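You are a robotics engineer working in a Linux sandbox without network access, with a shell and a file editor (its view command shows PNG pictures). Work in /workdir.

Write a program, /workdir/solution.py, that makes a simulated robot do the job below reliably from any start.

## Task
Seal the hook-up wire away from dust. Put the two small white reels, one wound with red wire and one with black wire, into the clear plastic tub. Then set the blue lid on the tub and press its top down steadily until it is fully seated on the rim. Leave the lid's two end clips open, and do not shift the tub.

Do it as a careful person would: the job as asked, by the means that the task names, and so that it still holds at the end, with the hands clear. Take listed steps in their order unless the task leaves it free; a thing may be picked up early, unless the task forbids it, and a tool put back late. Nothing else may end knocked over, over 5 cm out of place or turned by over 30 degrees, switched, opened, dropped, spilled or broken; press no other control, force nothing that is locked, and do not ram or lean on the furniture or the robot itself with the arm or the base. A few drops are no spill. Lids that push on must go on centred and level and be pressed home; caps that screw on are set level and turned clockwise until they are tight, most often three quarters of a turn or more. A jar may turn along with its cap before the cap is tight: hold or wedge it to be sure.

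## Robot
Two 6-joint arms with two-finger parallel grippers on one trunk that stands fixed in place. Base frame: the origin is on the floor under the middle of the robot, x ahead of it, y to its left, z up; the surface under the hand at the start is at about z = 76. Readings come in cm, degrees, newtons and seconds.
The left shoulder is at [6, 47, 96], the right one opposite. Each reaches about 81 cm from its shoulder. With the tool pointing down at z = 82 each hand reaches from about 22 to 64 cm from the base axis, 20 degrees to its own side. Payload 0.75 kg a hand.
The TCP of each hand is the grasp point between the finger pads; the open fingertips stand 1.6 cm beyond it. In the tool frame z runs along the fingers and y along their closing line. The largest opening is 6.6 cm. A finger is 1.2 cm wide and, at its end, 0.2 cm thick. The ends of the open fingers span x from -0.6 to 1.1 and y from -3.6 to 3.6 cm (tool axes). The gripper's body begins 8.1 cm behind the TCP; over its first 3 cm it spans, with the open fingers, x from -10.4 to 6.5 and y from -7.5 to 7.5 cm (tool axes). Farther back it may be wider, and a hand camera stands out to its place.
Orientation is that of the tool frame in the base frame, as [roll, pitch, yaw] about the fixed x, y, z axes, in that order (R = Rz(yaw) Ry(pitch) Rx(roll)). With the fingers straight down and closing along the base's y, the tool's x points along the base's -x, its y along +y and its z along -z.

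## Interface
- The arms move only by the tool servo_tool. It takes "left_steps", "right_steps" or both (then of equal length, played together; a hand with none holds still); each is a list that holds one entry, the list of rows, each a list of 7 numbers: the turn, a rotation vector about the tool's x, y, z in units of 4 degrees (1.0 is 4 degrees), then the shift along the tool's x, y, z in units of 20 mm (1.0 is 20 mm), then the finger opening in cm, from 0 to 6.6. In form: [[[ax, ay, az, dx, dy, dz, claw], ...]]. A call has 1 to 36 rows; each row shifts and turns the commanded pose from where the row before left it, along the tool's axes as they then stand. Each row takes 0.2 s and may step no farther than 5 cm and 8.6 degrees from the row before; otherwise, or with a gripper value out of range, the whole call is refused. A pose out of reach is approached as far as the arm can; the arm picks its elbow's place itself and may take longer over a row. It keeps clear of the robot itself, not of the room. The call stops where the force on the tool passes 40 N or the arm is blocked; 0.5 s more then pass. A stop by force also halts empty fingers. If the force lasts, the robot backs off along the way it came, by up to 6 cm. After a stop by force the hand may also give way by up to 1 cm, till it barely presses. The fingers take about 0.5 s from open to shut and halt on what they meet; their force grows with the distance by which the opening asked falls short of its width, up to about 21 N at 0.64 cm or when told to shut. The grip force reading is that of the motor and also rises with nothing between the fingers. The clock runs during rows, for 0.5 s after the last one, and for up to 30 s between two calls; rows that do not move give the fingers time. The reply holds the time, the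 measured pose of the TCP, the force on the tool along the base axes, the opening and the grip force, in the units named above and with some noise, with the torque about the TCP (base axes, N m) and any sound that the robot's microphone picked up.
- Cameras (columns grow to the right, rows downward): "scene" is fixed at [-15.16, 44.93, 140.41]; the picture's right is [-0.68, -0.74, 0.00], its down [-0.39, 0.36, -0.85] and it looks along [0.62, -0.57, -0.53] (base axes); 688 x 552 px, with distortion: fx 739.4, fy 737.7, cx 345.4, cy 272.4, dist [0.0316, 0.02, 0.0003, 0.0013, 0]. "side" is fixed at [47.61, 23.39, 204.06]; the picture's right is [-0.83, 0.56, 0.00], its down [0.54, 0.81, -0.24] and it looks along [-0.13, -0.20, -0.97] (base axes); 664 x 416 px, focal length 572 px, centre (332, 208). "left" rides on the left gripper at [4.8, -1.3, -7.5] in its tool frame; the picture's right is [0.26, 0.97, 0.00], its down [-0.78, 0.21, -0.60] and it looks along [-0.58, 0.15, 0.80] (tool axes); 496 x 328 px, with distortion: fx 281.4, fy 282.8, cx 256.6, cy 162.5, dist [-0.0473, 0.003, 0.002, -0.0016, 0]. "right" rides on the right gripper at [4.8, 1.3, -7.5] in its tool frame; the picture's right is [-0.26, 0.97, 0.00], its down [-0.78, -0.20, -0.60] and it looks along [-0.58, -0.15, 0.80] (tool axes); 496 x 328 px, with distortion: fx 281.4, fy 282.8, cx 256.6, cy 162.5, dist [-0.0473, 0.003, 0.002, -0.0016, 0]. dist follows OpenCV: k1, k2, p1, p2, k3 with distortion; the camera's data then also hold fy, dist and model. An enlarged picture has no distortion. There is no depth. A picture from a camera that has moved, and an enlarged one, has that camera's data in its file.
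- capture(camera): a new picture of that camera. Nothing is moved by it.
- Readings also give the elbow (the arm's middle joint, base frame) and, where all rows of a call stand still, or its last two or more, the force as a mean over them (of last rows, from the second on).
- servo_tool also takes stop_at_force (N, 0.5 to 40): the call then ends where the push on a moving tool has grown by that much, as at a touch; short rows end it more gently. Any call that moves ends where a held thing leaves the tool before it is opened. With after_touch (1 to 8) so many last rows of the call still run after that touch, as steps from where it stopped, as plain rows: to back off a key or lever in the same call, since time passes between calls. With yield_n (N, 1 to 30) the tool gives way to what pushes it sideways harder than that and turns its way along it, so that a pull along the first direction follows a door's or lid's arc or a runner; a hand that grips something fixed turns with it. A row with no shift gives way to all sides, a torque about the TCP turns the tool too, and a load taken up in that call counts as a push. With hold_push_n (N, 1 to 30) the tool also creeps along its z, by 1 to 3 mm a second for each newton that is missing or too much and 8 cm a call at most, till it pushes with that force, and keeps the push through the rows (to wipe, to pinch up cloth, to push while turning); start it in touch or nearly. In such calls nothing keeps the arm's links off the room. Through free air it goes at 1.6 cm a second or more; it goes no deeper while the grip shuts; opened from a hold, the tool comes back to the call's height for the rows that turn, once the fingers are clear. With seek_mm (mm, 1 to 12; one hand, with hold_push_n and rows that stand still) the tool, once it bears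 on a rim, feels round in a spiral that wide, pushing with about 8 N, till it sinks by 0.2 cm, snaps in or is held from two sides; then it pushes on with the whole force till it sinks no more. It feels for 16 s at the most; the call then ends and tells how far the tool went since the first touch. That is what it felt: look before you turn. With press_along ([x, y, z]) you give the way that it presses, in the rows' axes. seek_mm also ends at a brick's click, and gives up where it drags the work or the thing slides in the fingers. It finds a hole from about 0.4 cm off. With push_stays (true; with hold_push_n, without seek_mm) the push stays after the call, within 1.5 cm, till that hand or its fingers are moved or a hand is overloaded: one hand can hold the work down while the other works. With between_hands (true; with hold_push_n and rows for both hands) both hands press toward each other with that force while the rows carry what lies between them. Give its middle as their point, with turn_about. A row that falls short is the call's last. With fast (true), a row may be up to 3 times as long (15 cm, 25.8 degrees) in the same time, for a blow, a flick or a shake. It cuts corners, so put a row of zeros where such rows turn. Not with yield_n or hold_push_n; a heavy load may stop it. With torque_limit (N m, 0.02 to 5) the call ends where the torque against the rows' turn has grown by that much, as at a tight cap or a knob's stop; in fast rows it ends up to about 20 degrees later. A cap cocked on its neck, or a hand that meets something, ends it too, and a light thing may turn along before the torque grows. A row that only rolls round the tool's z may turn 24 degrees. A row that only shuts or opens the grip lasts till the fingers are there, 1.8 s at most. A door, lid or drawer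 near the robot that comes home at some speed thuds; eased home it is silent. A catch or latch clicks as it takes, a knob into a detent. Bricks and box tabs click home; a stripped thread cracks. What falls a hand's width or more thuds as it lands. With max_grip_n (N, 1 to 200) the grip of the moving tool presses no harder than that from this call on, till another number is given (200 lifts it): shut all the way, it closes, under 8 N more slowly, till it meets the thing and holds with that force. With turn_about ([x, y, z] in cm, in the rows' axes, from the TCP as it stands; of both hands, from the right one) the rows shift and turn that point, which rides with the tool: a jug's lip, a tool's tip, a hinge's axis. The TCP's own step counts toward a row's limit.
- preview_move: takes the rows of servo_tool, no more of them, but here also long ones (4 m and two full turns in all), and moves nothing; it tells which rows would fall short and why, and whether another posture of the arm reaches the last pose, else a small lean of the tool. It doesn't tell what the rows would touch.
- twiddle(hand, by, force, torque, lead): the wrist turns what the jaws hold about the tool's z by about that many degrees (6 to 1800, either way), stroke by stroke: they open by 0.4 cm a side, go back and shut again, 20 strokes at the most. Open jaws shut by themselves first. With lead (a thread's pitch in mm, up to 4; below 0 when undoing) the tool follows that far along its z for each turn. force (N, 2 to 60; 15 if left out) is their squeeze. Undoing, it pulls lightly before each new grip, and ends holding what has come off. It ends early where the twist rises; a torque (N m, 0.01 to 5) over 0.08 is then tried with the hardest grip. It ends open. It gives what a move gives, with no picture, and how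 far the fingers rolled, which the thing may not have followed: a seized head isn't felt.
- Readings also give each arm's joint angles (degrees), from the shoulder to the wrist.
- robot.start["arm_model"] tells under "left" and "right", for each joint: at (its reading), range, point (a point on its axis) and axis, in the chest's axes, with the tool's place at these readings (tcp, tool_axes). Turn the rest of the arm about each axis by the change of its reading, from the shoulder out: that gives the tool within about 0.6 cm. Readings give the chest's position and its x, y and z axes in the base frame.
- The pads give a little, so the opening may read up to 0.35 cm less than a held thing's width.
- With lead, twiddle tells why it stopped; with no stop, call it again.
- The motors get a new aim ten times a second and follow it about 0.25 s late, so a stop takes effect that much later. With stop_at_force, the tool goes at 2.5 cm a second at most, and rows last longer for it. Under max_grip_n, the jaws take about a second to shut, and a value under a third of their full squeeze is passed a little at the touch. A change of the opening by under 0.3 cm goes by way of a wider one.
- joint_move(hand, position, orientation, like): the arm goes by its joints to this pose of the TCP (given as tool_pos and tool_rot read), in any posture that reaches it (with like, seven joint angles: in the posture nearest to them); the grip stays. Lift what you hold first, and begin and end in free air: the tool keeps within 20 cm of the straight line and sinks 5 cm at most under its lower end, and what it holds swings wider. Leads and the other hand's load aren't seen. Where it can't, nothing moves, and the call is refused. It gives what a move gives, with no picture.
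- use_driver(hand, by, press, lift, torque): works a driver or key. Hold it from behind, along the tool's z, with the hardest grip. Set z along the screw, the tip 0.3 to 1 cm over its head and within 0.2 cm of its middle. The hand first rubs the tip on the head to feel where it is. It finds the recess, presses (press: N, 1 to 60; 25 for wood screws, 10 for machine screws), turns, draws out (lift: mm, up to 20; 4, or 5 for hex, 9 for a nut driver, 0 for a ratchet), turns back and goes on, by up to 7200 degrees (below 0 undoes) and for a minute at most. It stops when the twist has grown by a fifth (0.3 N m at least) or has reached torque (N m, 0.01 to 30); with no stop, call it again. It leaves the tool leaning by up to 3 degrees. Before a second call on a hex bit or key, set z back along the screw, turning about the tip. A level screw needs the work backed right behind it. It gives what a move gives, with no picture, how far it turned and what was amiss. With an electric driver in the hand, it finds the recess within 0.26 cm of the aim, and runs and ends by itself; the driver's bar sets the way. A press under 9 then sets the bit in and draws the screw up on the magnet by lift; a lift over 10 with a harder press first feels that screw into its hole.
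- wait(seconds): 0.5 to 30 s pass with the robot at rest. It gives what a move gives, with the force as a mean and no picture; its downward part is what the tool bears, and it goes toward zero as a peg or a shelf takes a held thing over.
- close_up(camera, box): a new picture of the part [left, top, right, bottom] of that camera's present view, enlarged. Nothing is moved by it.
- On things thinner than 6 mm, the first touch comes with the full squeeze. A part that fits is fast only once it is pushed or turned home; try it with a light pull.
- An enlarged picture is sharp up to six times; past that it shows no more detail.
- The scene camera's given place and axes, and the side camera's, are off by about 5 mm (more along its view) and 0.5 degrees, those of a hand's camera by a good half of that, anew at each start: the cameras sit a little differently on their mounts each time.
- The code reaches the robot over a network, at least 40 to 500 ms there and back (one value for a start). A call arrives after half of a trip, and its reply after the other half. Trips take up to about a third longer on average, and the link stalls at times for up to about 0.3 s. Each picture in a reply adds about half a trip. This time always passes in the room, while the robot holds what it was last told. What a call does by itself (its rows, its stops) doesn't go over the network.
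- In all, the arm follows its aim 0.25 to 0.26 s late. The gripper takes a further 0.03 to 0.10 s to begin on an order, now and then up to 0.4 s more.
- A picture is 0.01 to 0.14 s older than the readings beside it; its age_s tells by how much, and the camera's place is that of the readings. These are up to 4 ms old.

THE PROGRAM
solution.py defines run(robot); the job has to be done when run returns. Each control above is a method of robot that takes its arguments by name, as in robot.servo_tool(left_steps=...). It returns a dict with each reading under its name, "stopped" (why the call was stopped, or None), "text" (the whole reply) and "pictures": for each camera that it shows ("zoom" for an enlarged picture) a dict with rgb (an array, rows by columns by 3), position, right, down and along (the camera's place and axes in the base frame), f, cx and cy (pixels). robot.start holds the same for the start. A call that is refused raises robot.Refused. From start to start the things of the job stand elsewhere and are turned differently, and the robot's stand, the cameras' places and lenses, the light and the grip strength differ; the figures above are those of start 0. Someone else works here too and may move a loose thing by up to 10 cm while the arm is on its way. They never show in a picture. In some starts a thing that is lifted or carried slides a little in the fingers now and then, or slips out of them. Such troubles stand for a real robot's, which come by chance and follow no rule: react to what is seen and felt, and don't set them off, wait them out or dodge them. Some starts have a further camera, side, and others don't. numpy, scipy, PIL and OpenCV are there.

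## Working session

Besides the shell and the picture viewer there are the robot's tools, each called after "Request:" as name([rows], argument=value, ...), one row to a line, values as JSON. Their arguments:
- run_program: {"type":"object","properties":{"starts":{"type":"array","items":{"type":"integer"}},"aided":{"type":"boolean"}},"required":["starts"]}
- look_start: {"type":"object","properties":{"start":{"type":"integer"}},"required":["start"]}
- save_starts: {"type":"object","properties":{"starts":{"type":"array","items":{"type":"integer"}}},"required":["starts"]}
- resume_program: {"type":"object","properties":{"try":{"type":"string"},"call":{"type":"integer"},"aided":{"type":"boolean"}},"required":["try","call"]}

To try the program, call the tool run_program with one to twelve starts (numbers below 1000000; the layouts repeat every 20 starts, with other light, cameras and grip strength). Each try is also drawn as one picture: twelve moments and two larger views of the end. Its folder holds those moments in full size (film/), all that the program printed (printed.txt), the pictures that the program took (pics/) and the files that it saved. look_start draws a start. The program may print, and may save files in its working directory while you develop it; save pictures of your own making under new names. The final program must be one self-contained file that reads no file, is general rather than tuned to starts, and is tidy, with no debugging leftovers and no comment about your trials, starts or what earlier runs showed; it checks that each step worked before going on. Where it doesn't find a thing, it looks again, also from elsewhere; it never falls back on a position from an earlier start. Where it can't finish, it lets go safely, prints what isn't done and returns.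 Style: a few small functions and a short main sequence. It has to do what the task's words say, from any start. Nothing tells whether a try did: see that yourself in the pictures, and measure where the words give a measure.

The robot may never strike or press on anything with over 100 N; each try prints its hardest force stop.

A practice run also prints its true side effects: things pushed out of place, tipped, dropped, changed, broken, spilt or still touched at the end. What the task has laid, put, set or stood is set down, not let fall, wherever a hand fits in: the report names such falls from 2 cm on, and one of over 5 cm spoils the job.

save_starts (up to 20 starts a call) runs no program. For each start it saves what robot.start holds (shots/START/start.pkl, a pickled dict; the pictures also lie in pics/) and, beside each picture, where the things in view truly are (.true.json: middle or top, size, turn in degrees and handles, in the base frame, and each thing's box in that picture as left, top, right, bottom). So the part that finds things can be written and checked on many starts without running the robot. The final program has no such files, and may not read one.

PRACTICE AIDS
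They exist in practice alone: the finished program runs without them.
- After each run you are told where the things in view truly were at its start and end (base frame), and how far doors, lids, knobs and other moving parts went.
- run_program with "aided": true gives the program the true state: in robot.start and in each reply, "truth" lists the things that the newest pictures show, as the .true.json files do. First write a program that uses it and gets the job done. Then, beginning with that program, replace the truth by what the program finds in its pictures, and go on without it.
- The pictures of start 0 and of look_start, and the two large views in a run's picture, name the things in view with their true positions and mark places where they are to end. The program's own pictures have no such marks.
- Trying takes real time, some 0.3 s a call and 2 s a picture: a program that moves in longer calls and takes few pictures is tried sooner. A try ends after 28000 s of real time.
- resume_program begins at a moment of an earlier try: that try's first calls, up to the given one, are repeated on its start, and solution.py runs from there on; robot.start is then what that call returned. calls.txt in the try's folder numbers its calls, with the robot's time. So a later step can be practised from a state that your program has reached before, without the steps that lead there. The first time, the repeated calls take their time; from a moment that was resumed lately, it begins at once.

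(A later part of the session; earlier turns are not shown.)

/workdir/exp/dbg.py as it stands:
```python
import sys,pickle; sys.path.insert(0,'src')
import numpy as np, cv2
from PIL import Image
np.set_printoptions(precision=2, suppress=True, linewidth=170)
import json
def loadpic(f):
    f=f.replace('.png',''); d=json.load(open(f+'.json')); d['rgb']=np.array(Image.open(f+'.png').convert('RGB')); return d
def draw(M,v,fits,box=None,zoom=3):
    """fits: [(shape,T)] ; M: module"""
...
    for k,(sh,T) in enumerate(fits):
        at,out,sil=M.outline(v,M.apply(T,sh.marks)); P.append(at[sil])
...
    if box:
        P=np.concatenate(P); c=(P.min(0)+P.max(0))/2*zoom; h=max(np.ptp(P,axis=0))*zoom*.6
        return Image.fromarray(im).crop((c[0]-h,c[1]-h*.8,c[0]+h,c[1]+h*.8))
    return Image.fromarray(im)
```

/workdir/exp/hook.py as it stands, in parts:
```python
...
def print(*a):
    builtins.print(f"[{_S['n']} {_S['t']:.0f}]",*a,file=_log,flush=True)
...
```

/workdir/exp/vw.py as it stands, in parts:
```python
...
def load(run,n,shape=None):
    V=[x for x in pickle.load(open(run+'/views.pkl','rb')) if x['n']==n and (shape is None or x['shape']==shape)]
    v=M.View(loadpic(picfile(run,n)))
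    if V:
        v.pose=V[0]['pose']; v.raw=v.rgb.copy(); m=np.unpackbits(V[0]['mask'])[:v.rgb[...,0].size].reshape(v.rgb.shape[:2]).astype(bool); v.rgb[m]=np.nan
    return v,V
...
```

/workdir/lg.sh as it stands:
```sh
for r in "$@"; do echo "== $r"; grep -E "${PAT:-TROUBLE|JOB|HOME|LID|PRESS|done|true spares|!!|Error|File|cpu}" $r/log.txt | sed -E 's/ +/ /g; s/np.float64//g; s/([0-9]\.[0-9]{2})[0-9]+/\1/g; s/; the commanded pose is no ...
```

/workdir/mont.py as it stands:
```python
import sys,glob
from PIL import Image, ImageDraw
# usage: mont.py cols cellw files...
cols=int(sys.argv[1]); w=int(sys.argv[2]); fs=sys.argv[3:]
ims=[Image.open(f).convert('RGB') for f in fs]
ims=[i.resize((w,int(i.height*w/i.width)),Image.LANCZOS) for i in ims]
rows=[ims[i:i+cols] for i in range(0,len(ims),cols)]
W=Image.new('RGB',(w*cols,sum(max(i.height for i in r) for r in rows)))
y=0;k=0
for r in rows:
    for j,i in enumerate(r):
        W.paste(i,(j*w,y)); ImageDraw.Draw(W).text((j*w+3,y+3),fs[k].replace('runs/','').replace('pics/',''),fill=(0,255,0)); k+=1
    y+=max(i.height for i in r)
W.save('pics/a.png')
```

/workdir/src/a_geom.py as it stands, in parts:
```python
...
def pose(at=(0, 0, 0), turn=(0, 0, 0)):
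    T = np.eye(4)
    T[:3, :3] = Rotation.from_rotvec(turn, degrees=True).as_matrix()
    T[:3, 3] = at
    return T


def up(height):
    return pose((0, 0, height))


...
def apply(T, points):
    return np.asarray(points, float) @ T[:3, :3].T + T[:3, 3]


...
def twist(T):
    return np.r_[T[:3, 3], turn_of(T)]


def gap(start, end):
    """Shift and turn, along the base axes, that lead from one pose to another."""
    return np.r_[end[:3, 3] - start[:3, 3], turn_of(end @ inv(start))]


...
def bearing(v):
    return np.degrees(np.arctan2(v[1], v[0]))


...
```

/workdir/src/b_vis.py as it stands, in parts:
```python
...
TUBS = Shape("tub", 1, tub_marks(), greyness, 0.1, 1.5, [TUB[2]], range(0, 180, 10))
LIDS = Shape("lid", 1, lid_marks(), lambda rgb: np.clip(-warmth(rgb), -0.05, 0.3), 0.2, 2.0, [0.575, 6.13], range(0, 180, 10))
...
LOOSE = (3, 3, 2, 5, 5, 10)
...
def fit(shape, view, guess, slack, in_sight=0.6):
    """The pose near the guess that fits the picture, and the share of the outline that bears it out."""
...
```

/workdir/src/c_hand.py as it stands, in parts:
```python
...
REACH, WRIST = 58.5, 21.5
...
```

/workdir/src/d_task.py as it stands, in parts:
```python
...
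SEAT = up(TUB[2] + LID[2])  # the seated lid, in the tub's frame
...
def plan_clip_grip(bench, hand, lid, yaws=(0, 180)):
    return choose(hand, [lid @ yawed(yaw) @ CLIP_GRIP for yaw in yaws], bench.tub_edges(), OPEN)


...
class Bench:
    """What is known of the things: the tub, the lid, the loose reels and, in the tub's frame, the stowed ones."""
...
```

View /workdir/runs/013_start0/film.png

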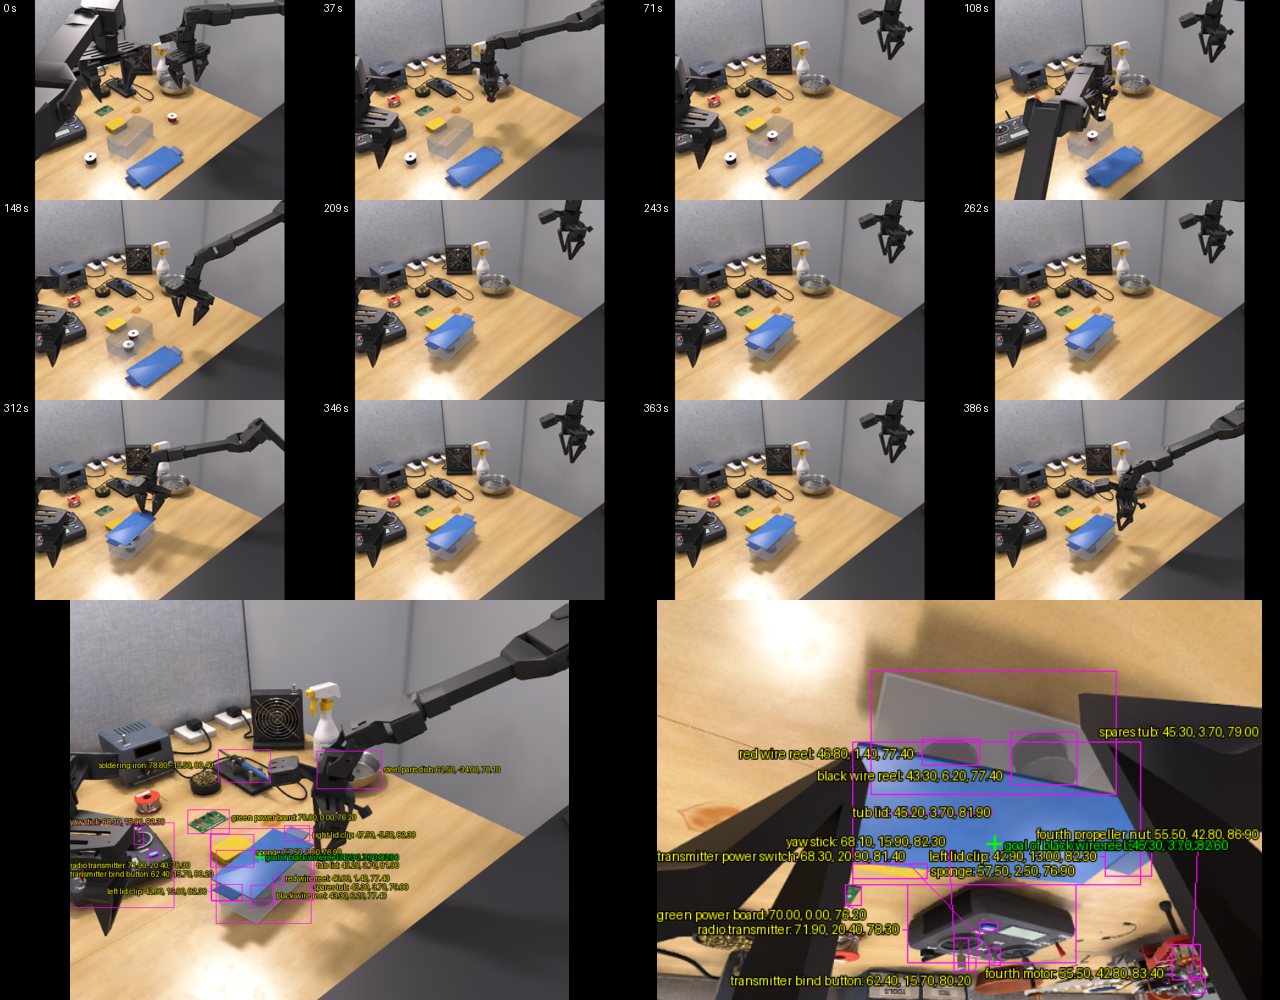

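```bash
cd /workdir && rm -f pics/a.png; python3 exp/vw.py runs/013_start0 101:tub 108:tub 131:tub 131:lid 164:tub 187:lid; grep -nE "^\[(9[0-9]|10[0-8]) " runs/013_start0/log.txt | cut -c1-200 | sed -E 's/ +/ /g'
```

```text
72:[92 181] find tub 1.00 0.45 0.35 0.33 0.33 [ 45.43 3.6 79.05 -0.04 -0.11 104.88] d [ 0.05 -0.02 0.05]
73:[92 181] align right [-0.54 -0.64 -0.06 -1.51 0.57 -2.92] change [-0.05 0.02 -0.04 -0.06 0.08 -0.04]
74:[92 181] find lid 0.91 0.79 0.36 0.91 0.35 [ 45.21 3.69 83.44 0.06 0.32 104.83] d [-0.01 -0. -0. ]
75:[94 189] LID [-0.4 -0.42 1.49 2.61 3.97 0.2 ]
76:[95 191] true tub lid [ 46.6 3.6 83. -76. 5. ]
77:[95 191] go short 1 0.15 [-0.11 -0.15 -0.24 0.01 0.28 0.11] [ 48.15 -6.34 83.51 16.01 -9.66 102.27]
78:[95 191] LID [-0.33 -0.62 0.77 2.23 4.08 -0.13]
79:[96 194] go short 1 0.15 [-0.05 -0.11 0.38 0.12 -0.19 -0.12] [ 47.53 -5.98 83.51 16.01 -9.66 102.27]
80:[96 194] LID [0.15 0. 0.16 2.71 4.07 0.13]
81:[97 197] true spares tub [ 45.6 4. 79. -76. 0. ]
82:[97 197] go short 1 0.15 [ 0.06 -0.19 0.2 0.16 -0.12 -0.06] [ 47.44 -5.97 82.41 17.99 -14.69 102.25]
83:[97 197] LID [ 0.32 0.14 -0.07 0.16 0.13 0.06]
84:[98 198] true tub lid [ 45.6 4. 81.9 -76. 0. ]
85:[98 198] grip right 6.6 6.6 [ 47.37 -5.83 82.3 17.89 -14.78 102.33]
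86:[101 204] find tub 0.48 0.69 0.75 0.57 0.53 [75.46 79.1 78.57 3.1 3.38 75.28] d [30.08 75.48 -0.43]
87:[101 204] TROUBLE the tub is not where it was
88:[104 211] find tub 0.98 0.27 0.64 0.36 [ 44.85 3.68 78.85 -0.01 0. 104.72]
89:[105 211] find lid 0.81 1.00 0.71 0.18 [ 45.26 3.37 81.55 0.48 0.82 104.17] [ 49.6 0.99 77.08 -0.6 -1.43 104.07]
90:[106 211] find reel 0.44 0.64 0.47 0.42
91:[108 219] find tub 0.55 0.94 0.48 0.52 0.75 [78.92 90.33 77.1 -2.72 2.95 68.01] [66.72 23.93 77.64 2.97 5.12 75.33] d [34.07 86.65 -1.9 ]
92:[108 219] TROUBLE the tub is not where it was
```

View /workdir/pics/a.png

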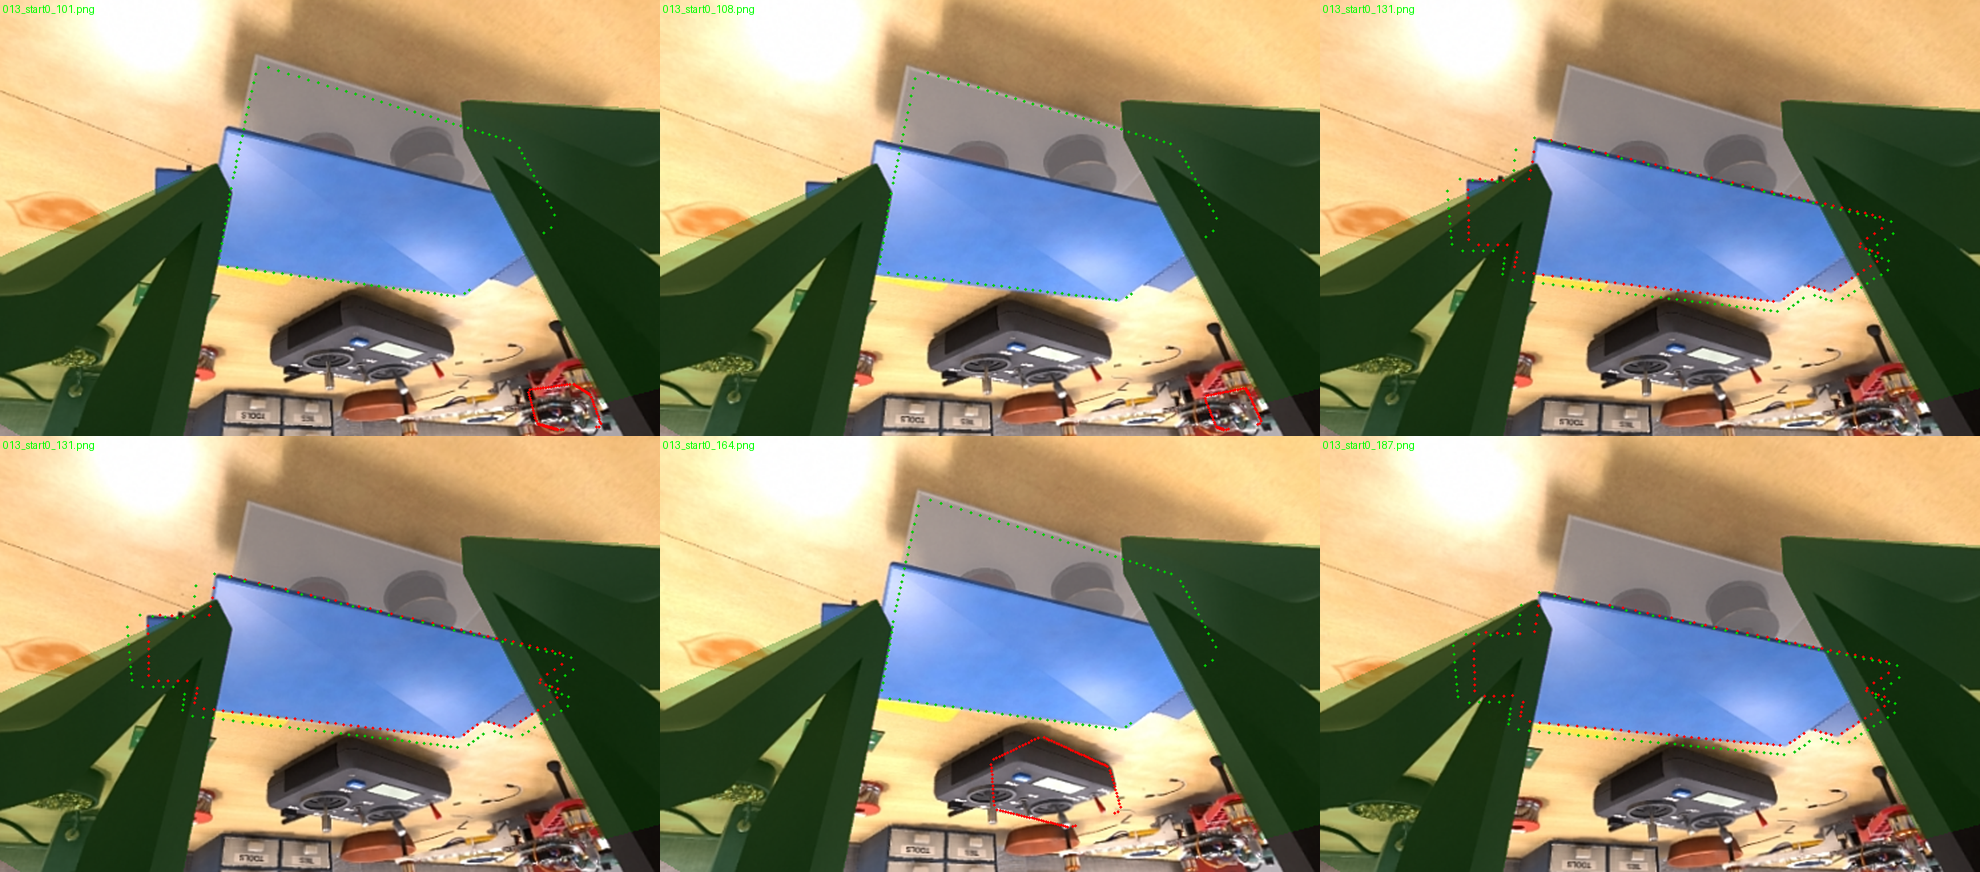

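```bash
cd /workdir && grep -E "^\[(2[0-9]|3[0-9]|4[0-3]|5[2-9]|6[0-9]) " runs/013_start0/log.txt | sed -E 's/ +/ /g; s/np.float64//g; s/([0-9]\.[0-9]{2})[0-9]+/\1/g'| cut -c1-170; cat exp/p1.py
```

```text
[20 40] true red wire reel [ 38.2 1.6 89.1 143. 21. ]
[21 42] true red wire reel [ 37.9 1.6 87.2 144. 19. ]
[22 42] find reel 0.92 0.66 0.18 0.41 0.18 [ 37.16 0.95 87.15 9.48 -16.03 -33.91] d [-0.15 -0.04 -0.3 ]
[22 42] find tub 1.00 0.56 0.49 0.49 0.24 [ 45.68 2.95 78.62 -0.55 0.5 106.26] d [ 0.09 -0.24 -0.38]
[22 42] align right [-0.47 -0.37 0.35 -0.61 0.41 -3.14] change [-0.08 0.22 0.37 0.63 0.14 -0.46]
[23 45] true red wire reel [ 44.9 1.7 86.2 144. 19. ]
[24 47] true red wire reel [ 45.9 2. 83.4 144. 19. ]
[25 49] true red wire reel [ 46.8 2.3 80.7 144. 19. ]
[26 51] true red wire reel [ 47.3 2.4 78.8 144. 19. ]
[28 54] grip right 4.5 4.51 [ 47.48 2.23 78.31 2.88 -19.98 15.69]
[31 60] grip right 6.6 6.6 [ 44.27 1.35 87.03 2.4 -19.95 15.7 ]
[34 65] find tub 1.00 0.99 0.67 0.61 0.83 [ 45.63 3.65 79.54 0.55 -0.79 105.46] [ 65.86 92.23 78.43 0.28 5.49 100.77] d [0.04 0.46 0.54]
[34 65] align right [-0.45 -0.68 -0.05 -1.45 0.42 -2.81] change [ 0.02 -0.31 -0.4 -0.83 0.01 0.33]
[34 65] find reel 1.00 1.00 0.31 0.51 [46.71 1.63 77.59 0.17 0.03 -0.03] [47.22 18.19 77.36 0.16 0.02 -0.01]
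[37 73] find tub 1.00 0.51 0.24 0.49 [ 45.58 3.21 78.7 0.09 -0.03 105.74]
[38 73] find lid 1.00 0.40 0.54 0.38 [31.42 4.41 76.05 0.54 1.03 89.9 ]
[39 73] find reel 1.00 1.00 0.44 0.67 [46.74 18.75 77.22 -0.06 -0.09 -0.01] [46.39 2.04 77.23 -0.07 -0.05 -0.01]
[39 73] JOB left [46.74 18.75 77.17 0. 0. -0.01] -0.17 dict_values([(-0.17), (-0.80)])
[41 80] find tub 0.97 0.97 0.48 0.77 0.47 [ 46.39 3.41 79.49 -0.66 3.18 108.58] [ 44.49 9.51 79.16 -4.04 -1.03 108.64] d [0.81 0.2 0.49]
[41 80] align left [-0.56 -0.45 -0.17 2.51 -1.19 -2.87] change [-0.56 -0.45 -0.17 2.51 -1.19 -2.87]
[41 80] find reel 1.00 0.64 0.55 0.53 [46.53 2.08 77.52 -0.14 -0.05 -0.02]
[43 84] find reel 1.00 1.00 1.00 0.13 0.39 [47.23 18.28 77.34 -0.03 -0.01 -0.01] [46.64 2.23 77.8 -0.12 -0.04 0. ] d [ 0.49 -0.46 0.17]
[52 99] grip left 0.0 3.62 [ 47.27 18.28 76.76 -0.14 -0.27 -80.01]
[53 103] true black wire reel [48.1 18.7 87. -9. 1. ]
[54 108] true black wire reel [41.6 2.6 89.7 88. 0. ]
[55 108] find reel 1.00 0.47 0.33 0.51 0.63 [40.73 1.93 89.85 0.89 -0.3 95.67] d [-0.12 -0.04 0.16]
[55 108] find tub 0.98 0.45 0.42 0.40 0.33 [ 45.47 3.17 78.68 0.33 0.12 104.86] d [-0.1 -0.04 -0.32]
[55 108] align left [-0.5 -0.47 0.12 2.44 -1.46 -1.98] change [ 0.07 -0.02 0.3 -0.07 -0.27 0.89]
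[56 112] true black wire reel [44.2 6.4 85.9 87. 1. ]
[57 114] true black wire reel [44.2 6.5 83.1 87. 1. ]
[58 116] true black wire reel [44.3 6.4 80.3 86. 0. ]
[59 118] true black wire reel [44.1 6.4 78.4 86. 0. ]
[61 121] true red wire reel [ 47.5 1.8 77.4 144. 0. ]
[61 121] true spares tub [ 46. 4.1 79. -76. 0. ]
[61 121] grip left 4.5 4.51 [43.53 5.67 77.26 0. 0.09 15.86]
[63 125] grip left 6.6 6.6 [43.89 5.41 86.77 0.42 0.05 15.75]
[65 129] find tub 0.95 0.94 0.49 0.95 0.83 [ 45.75 3.47 79.4 0.49 0.8 105.8 ] [ 43.84 10.13 79.41 0.73 1.57 105.81] d [0.17 0.26 0.4 ]
[65 129] align left [-0.79 -0.77 -0.27 2.75 -2.21 -2.03] change [-0.29 -0.31 -0.39 0.3 -0.75 -0.05]
[65 129] find reel 1.00 1.00 0.66 0.48 [47.07 1.12 77.53 -0.15 -0.1 -0.02] [43.5 5.82 77.57 -0.13 -0.07 -0.03]
[68 136] find tub 1.00 0.54 0.32 0.53 [ 45.38 3.61 78.67 0.05 -0. 104.84]
[69 136] find lid 1.00 0.40 0.54 0.25 [31.41 4.42 76.06 0.55 1.03 89.88]
from dbg import *
from d_task import *
import glob,time,types
for i in range(20):
    s=pickle.load(open(f'shots/{i}/start.pkl','rb')); T={}
    for f in glob.glob(f'shots/{i}/pics/*.true.json'):
        for t in json.load(open(f))['things']:
            if 'yaw' in t: T[t['name']]=pose(t['centre'],(0,0,t['yaw']))
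    b=Bench(types.SimpleNamespace(start=s)); b.tub=T['spares tub']; b.lid=up(.27)@T['tub lid']; b.loose=[T['red wire reel'],T['black wire reel']]
    line=f'{i}'; t0=time.time()
    while b.loose:
        ease=lambda hand,reel: min(plan_reel_grip(b, hand, reel).merit, plan_reel_release(b, hand).merit)
        jobs = [(max(b.hands, key=lambda hand: ease(hand, reel)), reel) for reel in b.loose]
        h, reel = min(jobs, key=lambda job: plan_reel_release(b, job[0]).merit)
        g=plan_reel_grip(b,h,reel); r=plan_reel_release(b,h); rel=inv(b.tub)@r.pose
        line+=f' | {h.side[0]} pick m{g.merit:.2f} c{clearance(g.pose,b.tub_edges(),5.6):.1f} t{tilt(g.pose):.0f} put m{r.merit:.2f} {rel[:2,3]} t{tilt(rel):.0f} c{clearance(rel,TUB_EDGES*(.98,.96,1),4.5):.1f} o{norm(h.overreach(r.pose)):.1f}'
        if b.stowed: line+=f' r{clearance(rel,apply(b.stowed[0],REELS.marks[:,0]),4.5):.1f} d{apart(rel,b.stowed[0]):.1f}'
        b.stowed.append(pose((*rel[:2,3],-1.6))); b.loose=[x for x in b.loose if x is not reel]
    print(line)
```

```bash
cd /workdir && cat exp/dbg.py | head -30; cat > exp/j1.py <<'E'
from dbg import *
from d_task import *
L=pickle.load(open(sys.argv[1]+'/moves.pkl','rb'))
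rng=eval(sys.argv[2])
np.set_printoptions(precision=2,suppress=True,linewidth=200,floatmode='fixed',sign=' ')
for a,b in zip(L,L[1:]):
    if b[0] in rng and a[1]==b[1]:
        J=b[2]
        print(b[0],'daim',solve(J,gap(a[3],b[3])),'dq',solve(J,gap(a[4],b[4])),'lag',solve(J,gap(b[4],b[3])),'F',b[6])
print(L[[x[0] for x in L].index(max(rng))][2])
E
python3 exp/j1.py runs/013_start0 "[*range(88,98),*range(154,161)]"
```

```text
import sys,pickle; sys.path.insert(0,'src')
import numpy as np, cv2
from PIL import Image
np.set_printoptions(precision=2, suppress=True, linewidth=170)
import json
def loadpic(f):
    f=f.replace('.png',''); d=json.load(open(f+'.json')); d['rgb']=np.array(Image.open(f+'.png').convert('RGB')); return d
def draw(M,v,fits,box=None,zoom=3):
    """fits: [(shape,T)] ; M: module"""
    im=cv2.resize(np.nan_to_num(v.rgb).astype(np.uint8),None,fx=zoom,fy=zoom,interpolation=cv2.INTER_CUBIC); P=[]
    for k,(sh,T) in enumerate(fits):
        at,out,sil=M.outline(v,M.apply(T,sh.marks)); P.append(at[sil])
        for p in at[sil]: cv2.circle(im,tuple(((p+.5)*zoom-.5).round().astype(int).tolist()),2,[(255,0,0),(0,200,0),(0,0,255),(255,0,255)][k%4],-1)
    if box:
        P=np.concatenate(P); c=(P.min(0)+P.max(0))/2*zoom; h=max(np.ptp(P,axis=0))*zoom*.6
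        return Image.fromarray(im).crop((c[0]-h,c[1]-h*.8,c[0]+h,c[1]+h*.8))
    return Image.fromarray(im)
89 daim [-1.72 -2.17  7.32  6.45 -6.24 -4.72] dq [-1.62 -1.90  7.54  6.10 -6.34 -4.54] lag [-0.30 -2.51  0.80  0.19 -0.29 -0.08] F [22.0, 17.4, -3.2]
90 daim [-0.05 -0.16 -0.15  0.01  0.05  0.10] dq [-0.02 -0.22  0.14  0.05 -0.07  0.09] lag [-0.33 -2.43  0.48  0.14 -0.15 -0.06] F [-1.6, -0.9, -8.3]
91 daim [-0.02  0.03 -0.16 -0.03  0.12  0.01] dq [ 0.00  0.00 -0.22 -0.03  0.20  0.09] lag [-0.35 -2.39  0.52  0.14 -0.22 -0.13] F [-2.0, -1.3, -7.9]
93 daim [  0.73   7.53 -12.18  -3.90   9.93   4.05] dq [  0.31   4.88 -11.36  -3.53   9.42   3.63] lag [ 0.08  0.29 -0.34 -0.27  0.28  0.28] F [-16.8, -14.0, -1.2]
94 daim [-0.02 -0.16 -0.10 -0.06  0.12  0.10] dq [-0.01  0.12 -0.69 -0.03  0.58  0.06] lag [ 0.06  0.01  0.25 -0.31 -0.17  0.32] F [-21.5, -17.2, -1.8]
95 daim [-0.01  0.22  1.49  0.09 -1.86 -0.74] dq [ 0.11  0.37  0.61 -0.19 -1.38  0.07] lag [-0.05 -0.13  1.11 -0.04 -0.65 -0.47] F [5.9, 4.6, 4.3]
96 daim [ 0.70 -2.55  2.07  0.31 -1.11  0.18] dq [ 0.60 -0.09  1.38  0.23 -0.91  0.04] lag [ 0.05 -2.57  1.74  0.04 -0.83 -0.33] F [23.7, 17.8, -2.3]
97 daim [-1.18 -2.83  7.90  4.69 -8.02 -5.40] dq [-0.81 -2.64  7.99  4.53 -7.97 -5.11] lag [-0.32 -2.69  1.49  0.27 -0.80 -0.59] F [22.2, 18.3, -4.0]
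154 daim [ 0.02 -0.51  0.00  0.01 -0.22 -0.08] dq [ 0.01 -0.03 -0.20 -0.00 -0.07 -0.02] lag [-0.16 -3.02  2.30  0.24 -1.23 -0.42] F [22.5, 17.4, -2.9]
156 daim [  0.56   7.89 -13.00  -3.41  10.84   3.82] dq [  0.33   4.94 -11.05  -3.04   9.63   3.27] lag [ 0.08 -0.33  0.88 -0.22 -0.30  0.14] F [-13.8, -12.9, 0.2]
157 daim [-0.02 -2.17  0.85 -0.03 -0.42  0.01] dq [ 0.07  0.04 -0.03 -0.26  0.17  0.12] lag [-0.01 -2.54  1.76  0.00 -0.89  0.03] F [21.0, 17.3, -1.0]
158 daim [-0.09  0.01  1.12  0.34 -1.64 -0.58] dq [-0.04 -0.00  1.20  0.14 -1.55 -0.16] lag [-0.07 -2.56  1.74  0.21 -1.02 -0.41] F [22.5, 18.4, -2.1]
159 daim [ 0.78 -0.71  1.36  0.08 -0.87  0.31] dq [ 0.54 -0.72  1.93  0.22 -1.71  0.27] lag [ 0.18 -2.53  1.13  0.06 -0.15 -0.36] F [25.0, 19.4, -2.1]
160 daim [-1.13 -2.43  7.66  4.14 -7.80 -4.76] dq [-0.73 -2.28  7.39  4.07 -7.28 -4.48] lag [-0.22 -2.70  1.43  0.17 -0.68 -0.58] F [22.2, 19.3, -4.0]
[[-0.73 -0.19 -0.39 -0.19 -0.31 -0.01]
 [ 0.72 -0.16 -0.32  0.27 -0.20 -0.00]
 [ 0.00 -1.02 -0.55  0.10 -0.04 -0.00]
 [ 0.00 -0.64 -0.64  0.74 -0.54 -0.08]
 [ 0.00  0.77  0.77  0.61  0.79  0.30]
 [ 1.00  0.00  0.00 -0.28  0.29 -0.95]]
```

```bash
cd /workdir && cat > exp/j2.py <<'E'
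from dbg import *
from d_task import *
import matplotlib; matplotlib.use('Agg'); import matplotlib.pyplot as plt
L=[x for x in pickle.load(open(sys.argv[1]+'/moves.pkl','rb')) if x[1]==sys.argv[2]]
fig,ax=plt.subplots(5,1,figsize=(15,10),sharex=True)
n=np.array([b[0] for b in L[1:]])
dq=np.array([solve(b[2],gap(a[4],b[4])) for a,b in zip(L,L[1:])]); lag=np.array([solve(b[2],gap(b[4],b[3])) for b in L[1:]])
for k,j in enumerate((0,1,2,4)):
    ax[k].plot(n,lag[:,j],'-',c='.8'); ax[k].scatter(n,lag[:,j],c=np.clip(dq[:,j],-1,1),cmap='coolwarm',zorder=3); ax[k].set_ylabel(f'j{j+1}'); ax[k].grid()
ax[4].plot(n,[b[4][2,3] for b in L[1:]],'.-'); ax[4].grid()
plt.tight_layout(); plt.savefig('pics/a.png',dpi=90)
E
rm pics/a.png; python3 exp/j2.py runs/013_start0 right
```

```text
Traceback (most recent call last):
  File "/workdir/exp/j2.py", line 3, in <module>
    import matplotlib; matplotlib.use('Agg'); import matplotlib.pyplot as plt
    ^^^^^^^^^^^^^^^^^
ModuleNotFoundError: No module named 'matplotlib'
```

View /workdir/pics/a.png

```text
The path /workdir/pics/a.png does not exist. Please provide a valid path.
```

```bash
cd /workdir && cat > exp/plot.py <<'E'
import numpy as np, cv2
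def panel(x,y,c=None,name='',W=1400,H=190,line=True):
    x=np.array(x,float); y=np.array(y,float); im=np.full((H,W,3),255,np.uint8)
    X=lambda v:int(50+(v-x.min())/(np.ptp(x)+1e-9)*(W-70)); Y=lambda v:int(H-20-(v-y.min())/(np.ptp(y)+1e-9)*(H-35))
    def ticks(v,n):
        s=np.ptp(v)/n+1e-9; m=10**np.floor(np.log10(s)); s=m*min(k for k in (1,2,5,10) if k*m>=s); return np.arange(np.ceil(v.min()/s)*s,v.max(),s)
    for t in ticks(y,7): cv2.line(im,(45,Y(t)),(W,Y(t)),(225,)*3); cv2.putText(im,f'{t:.3g}' if abs(t)>1e-9 else '0',(0,Y(t)+4),0,.4,(0,0,0))
    for t in ticks(x,W//70): cv2.line(im,(X(t),0),(X(t),H-15),(225,)*3); cv2.putText(im,f'{t:.3g}' if abs(t)>1e-9 else '0',(X(t)-8,H-3),0,.4,(0,0,0))
    if line: cv2.polylines(im,[np.array([(X(a),Y(b)) for a,b in zip(x,y)])],False,(170,)*3)
    for i,(a,b) in enumerate(zip(x,y)):
        k=0 if c is None else float(np.clip(c[i],-1,1)); cv2.circle(im,(X(a),Y(b)),3,(128-127*k,128-128*abs(k),128+127*k),-1)
    cv2.putText(im,name,(55,14),0,.5,(0,120,0)); return im
E
cat > exp/j2.py <<'E'
from dbg import *
from d_task import *
from plot import panel
L=[x for x in pickle.load(open(sys.argv[1]+'/moves.pkl','rb')) if x[1]==sys.argv[2]]
n=np.array([b[0] for b in L[1:]])
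dq=np.array([solve(b[2],gap(a[4],b[4])) for a,b in zip(L,L[1:])]); lag=np.array([solve(b[2],gap(b[4],b[3])) for b in L[1:]])
cv2.imwrite('pics/a.png',np.vstack([panel(n,lag[:,j],dq[:,j],f'j{j+1}') for j in (0,1,2,4)]+[panel(n,[b[4][2,3] for b in L[1:]],None,'z')]))
E
python3 exp/j2.py runs/013_start0 right
```

```text
(no output)
```

View /workdir/pics/a.png

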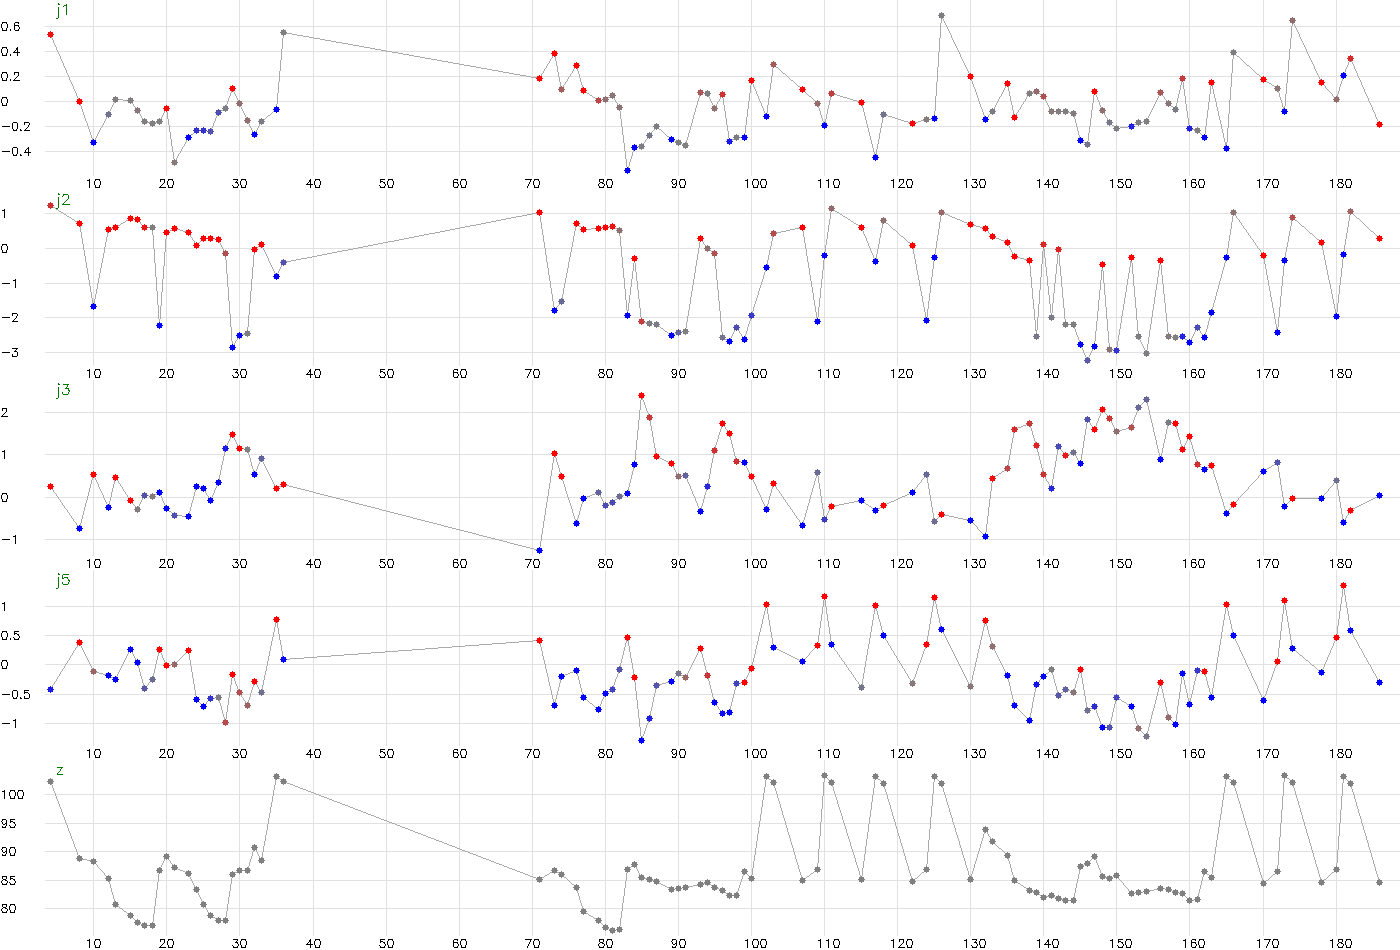

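```bash
cd /workdir && cat > exp/h1.py <<'E'
from vw import *
from d_task import *
run='runs/013_start0'
for n in (101,108,116,123,131,164,171,179,187):
    v,V=load(run,n,'tub'); tub=V[0]['hints'][0]
    lid,s=fit(LIDS,v,tub@SEAT,LOOSE)
    t,s2=fit(TUBS,v,lid@inv(SEAT),(1,1,.01,.01,.01,3),.3)
    print(n,f'{s:.2f} {s2:.2f}',twist(inv(tub@SEAT)@lid),twist(inv(t@SEAT)@lid))
E
python3 exp/h1.py
cat > exp/p2.py <<'E'
from dbg import *
from d_task import *
import glob,time,types
for i in range(20):
    s=pickle.load(open(f'shots/{i}/start.pkl','rb')); T={}
    for f in glob.glob(f'shots/{i}/pics/*.true.json'):
        for t in json.load(open(f))['things']:
            if 'yaw' in t: T[t['name']]=pose(t['centre'],(0,0,t['yaw']))
    b=Bench(types.SimpleNamespace(start=s)); b.tub=T['spares tub']; b.lid=up(.27)@T['tub lid']
    line=f'{i} {twist(b.tub)[[0,1,5]]} {twist(b.lid)[[0,1,5]]}'
    for h in b.hands:
        line+=' | '+h.side[0]
        for X in (b.lid,b.tub@SEAT):
            p=plan_clip_grip(b,h,X); line+=f' m{p.merit:.2f} d{norm(apply(p.pose,(0,0,WRIST))-h.shoulder):.0f} y{bearing(p.pose[:,0]):.0f}'
    print(line)
E
python3 exp/p2.py
```

```text
101 0.98 0.88 [-0.15  0.43 -0.22  1.3   0.94 -0.81] [-0.01  0.06 -0.    0.    0.   -0.51]
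108 0.89 0.91 [-0.45 -0.02 -0.26  1.25  0.85 -0.62] [ 0.01  0.03 -0.    0.    0.   -0.48]
116 0.91 0.91 [-0.44 -0.   -0.24  1.38  0.87 -0.62] [-0.02  0.06 -0.    0.    0.   -0.58]
123 0.92 0.94 [-0.4  -0.07 -0.28  1.16  0.74 -0.6 ] [ 0.01  0.02 -0.    0.    0.   -0.49]
131 0.98 0.91 [-0.43 -0.06 -0.31  1.2   0.86 -0.54] [ 0.    0.02 -0.    0.    0.   -0.45]
164 0.86 0.83 [-0.05  0.33 -0.23  1.41  1.12 -0.43] [ 0.08  0.13 -0.    0.    0.   -0.12]
171 0.89 0.97 [ 0.2  -0.24 -0.36  0.98  1.26 -0.05] [ 0.21  0.02 -0.    0.    0.   -0.21]
179 0.89 0.97 [ 0.05 -0.25 -0.25  1.14  1.02 -0.16] [ 0.09  0.08 -0.    0.    0.   -0.11]
187 0.98 0.97 [ 0.08 -0.14 -0.31  1.1   1.05 -0.19] [ 0.15  0.04 -0.    0.    0.   -0.22]
0 [ 46.2   3.7 -75. ] [ 32.   5. -90.] | l m0.81 d37 y-90 m0.46 d47 y-75 | r m0.86 d45 y90 m0.43 d57 y105
1 [ 45.   0. -90.] [ 32.   0. -90.] | l m0.80 d41 y-90 m0.44 d51 y-90 | r m0.80 d41 y90 m0.44 d51 y90
2 [  46.5    7.6 -179. ] [ 32.   0. -90.] | l m-0.12 d41 y-90 m0.44 d48 y1 | r m0.86 d41 y90 m-3.57 d60 y1
3 [ 46.1   7.6 104. ] [ 32.   5. -90.] | l m0.72 d37 y-90 m0.45 d44 y-76 | r m0.86 d45 y90 m-2.02 d60 y104
4 [ 47.3  -3.2 -83. ] [ 32.  -5. -90.] | l m0.85 d45 y-90 m0.45 d53 y-83 | r m0.85 d37 y90 m0.43 d52 y97
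5 [ 46.3   3.8 -89. ] [ 32.   5. -90.] | l m0.85 d37 y-90 m0.44 d49 y-89 | r m0.85 d45 y90 m0.44 d54 y91
6 [ 45.   5. -90.] [ 32.   5. -90.] | l m0.80 d37 y-90 m0.44 d48 y-90 | r m0.81 d45 y90 m0.45 d54 y90
7 [47.8  3.6 87. ] [ 32.   5. -90.] | l m0.85 d37 y-90 m0.43 d52 y-93 | r m0.85 d45 y90 m0.45 d55 y87
8 [ 61.3  59.5 134. ] [ 47.4  54.4 -45. ] | l m0.83 d36 y-45 m0.42 d51 y-46 | r m-91.24 d105 y135 m-115.34 d116 y134
9 [ 45.8   5.7 -92. ] [ 32.   5. -90.] | l m0.84 d37 y-90 m0.43 d48 y-92 | r m0.84 d45 y90 m0.45 d55 y88
10 [47.8  2.  99. ] [ 32.   5. -90.] | l m0.85 d37 y-90 m0.45 d50 y-81 | r m0.86 d45 y90 m0.43 d56 y99
11 [47.3 -9.4 77. ] [ 32.  -5. -90.] | l m0.86 d45 y-90 m-5.67 d61 y-103 | r m0.82 d37 y90 m0.45 d45 y77
12 [ 45.   5. -90.] [ 32.   5. -90.] | l m0.80 d37 y-90 m0.44 d48 y-90 | r m0.81 d45 y90 m0.45 d54 y90
13 [ 48.2   7.2 -95. ] [ 37.  10. -90.] | l m0.79 d38 y-90 m0.43 d50 y-95 | r m0.04 d52 y90 m0.45 d57 y85
14 [52.  -6.2 96. ] [ 37.   0. -90.] | l m0.86 d44 y-90 m-0.17 d59 y-84 | r m0.84 d44 y90 m0.43 d54 y96
15 [  45.3   10.2 -105. ] [ 32.   0. -90.] | l m0.75 d41 y-90 m0.42 d49 y-105 | r m0.86 d41 y90 m0.47 d56 y75
16 [44.2  8.5 76. ] [ 32.   5. -90.] | l m0.80 d37 y-90 m0.42 d49 y-104 | r m0.86 d45 y90 m0.46 d54 y76
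17 [ 45.   5. -90.] [ 32.   5. -90.] | l m0.80 d37 y-90 m0.44 d48 y-90 | r m0.81 d45 y90 m0.45 d54 y90
18 [ 47.2   4.9 -78. ] [ 32.   5. -90.] | l m0.83 d37 y-90 m0.45 d47 y-78 | r m0.86 d45 y90 m0.43 d58 y102
19 [46.4 -5.2 89. ] [ 32.  -5. -90.] | l m0.86 d45 y-90 m0.44 d55 y-91 | r m0.84 d37 y90 m0.44 d49 y89
```

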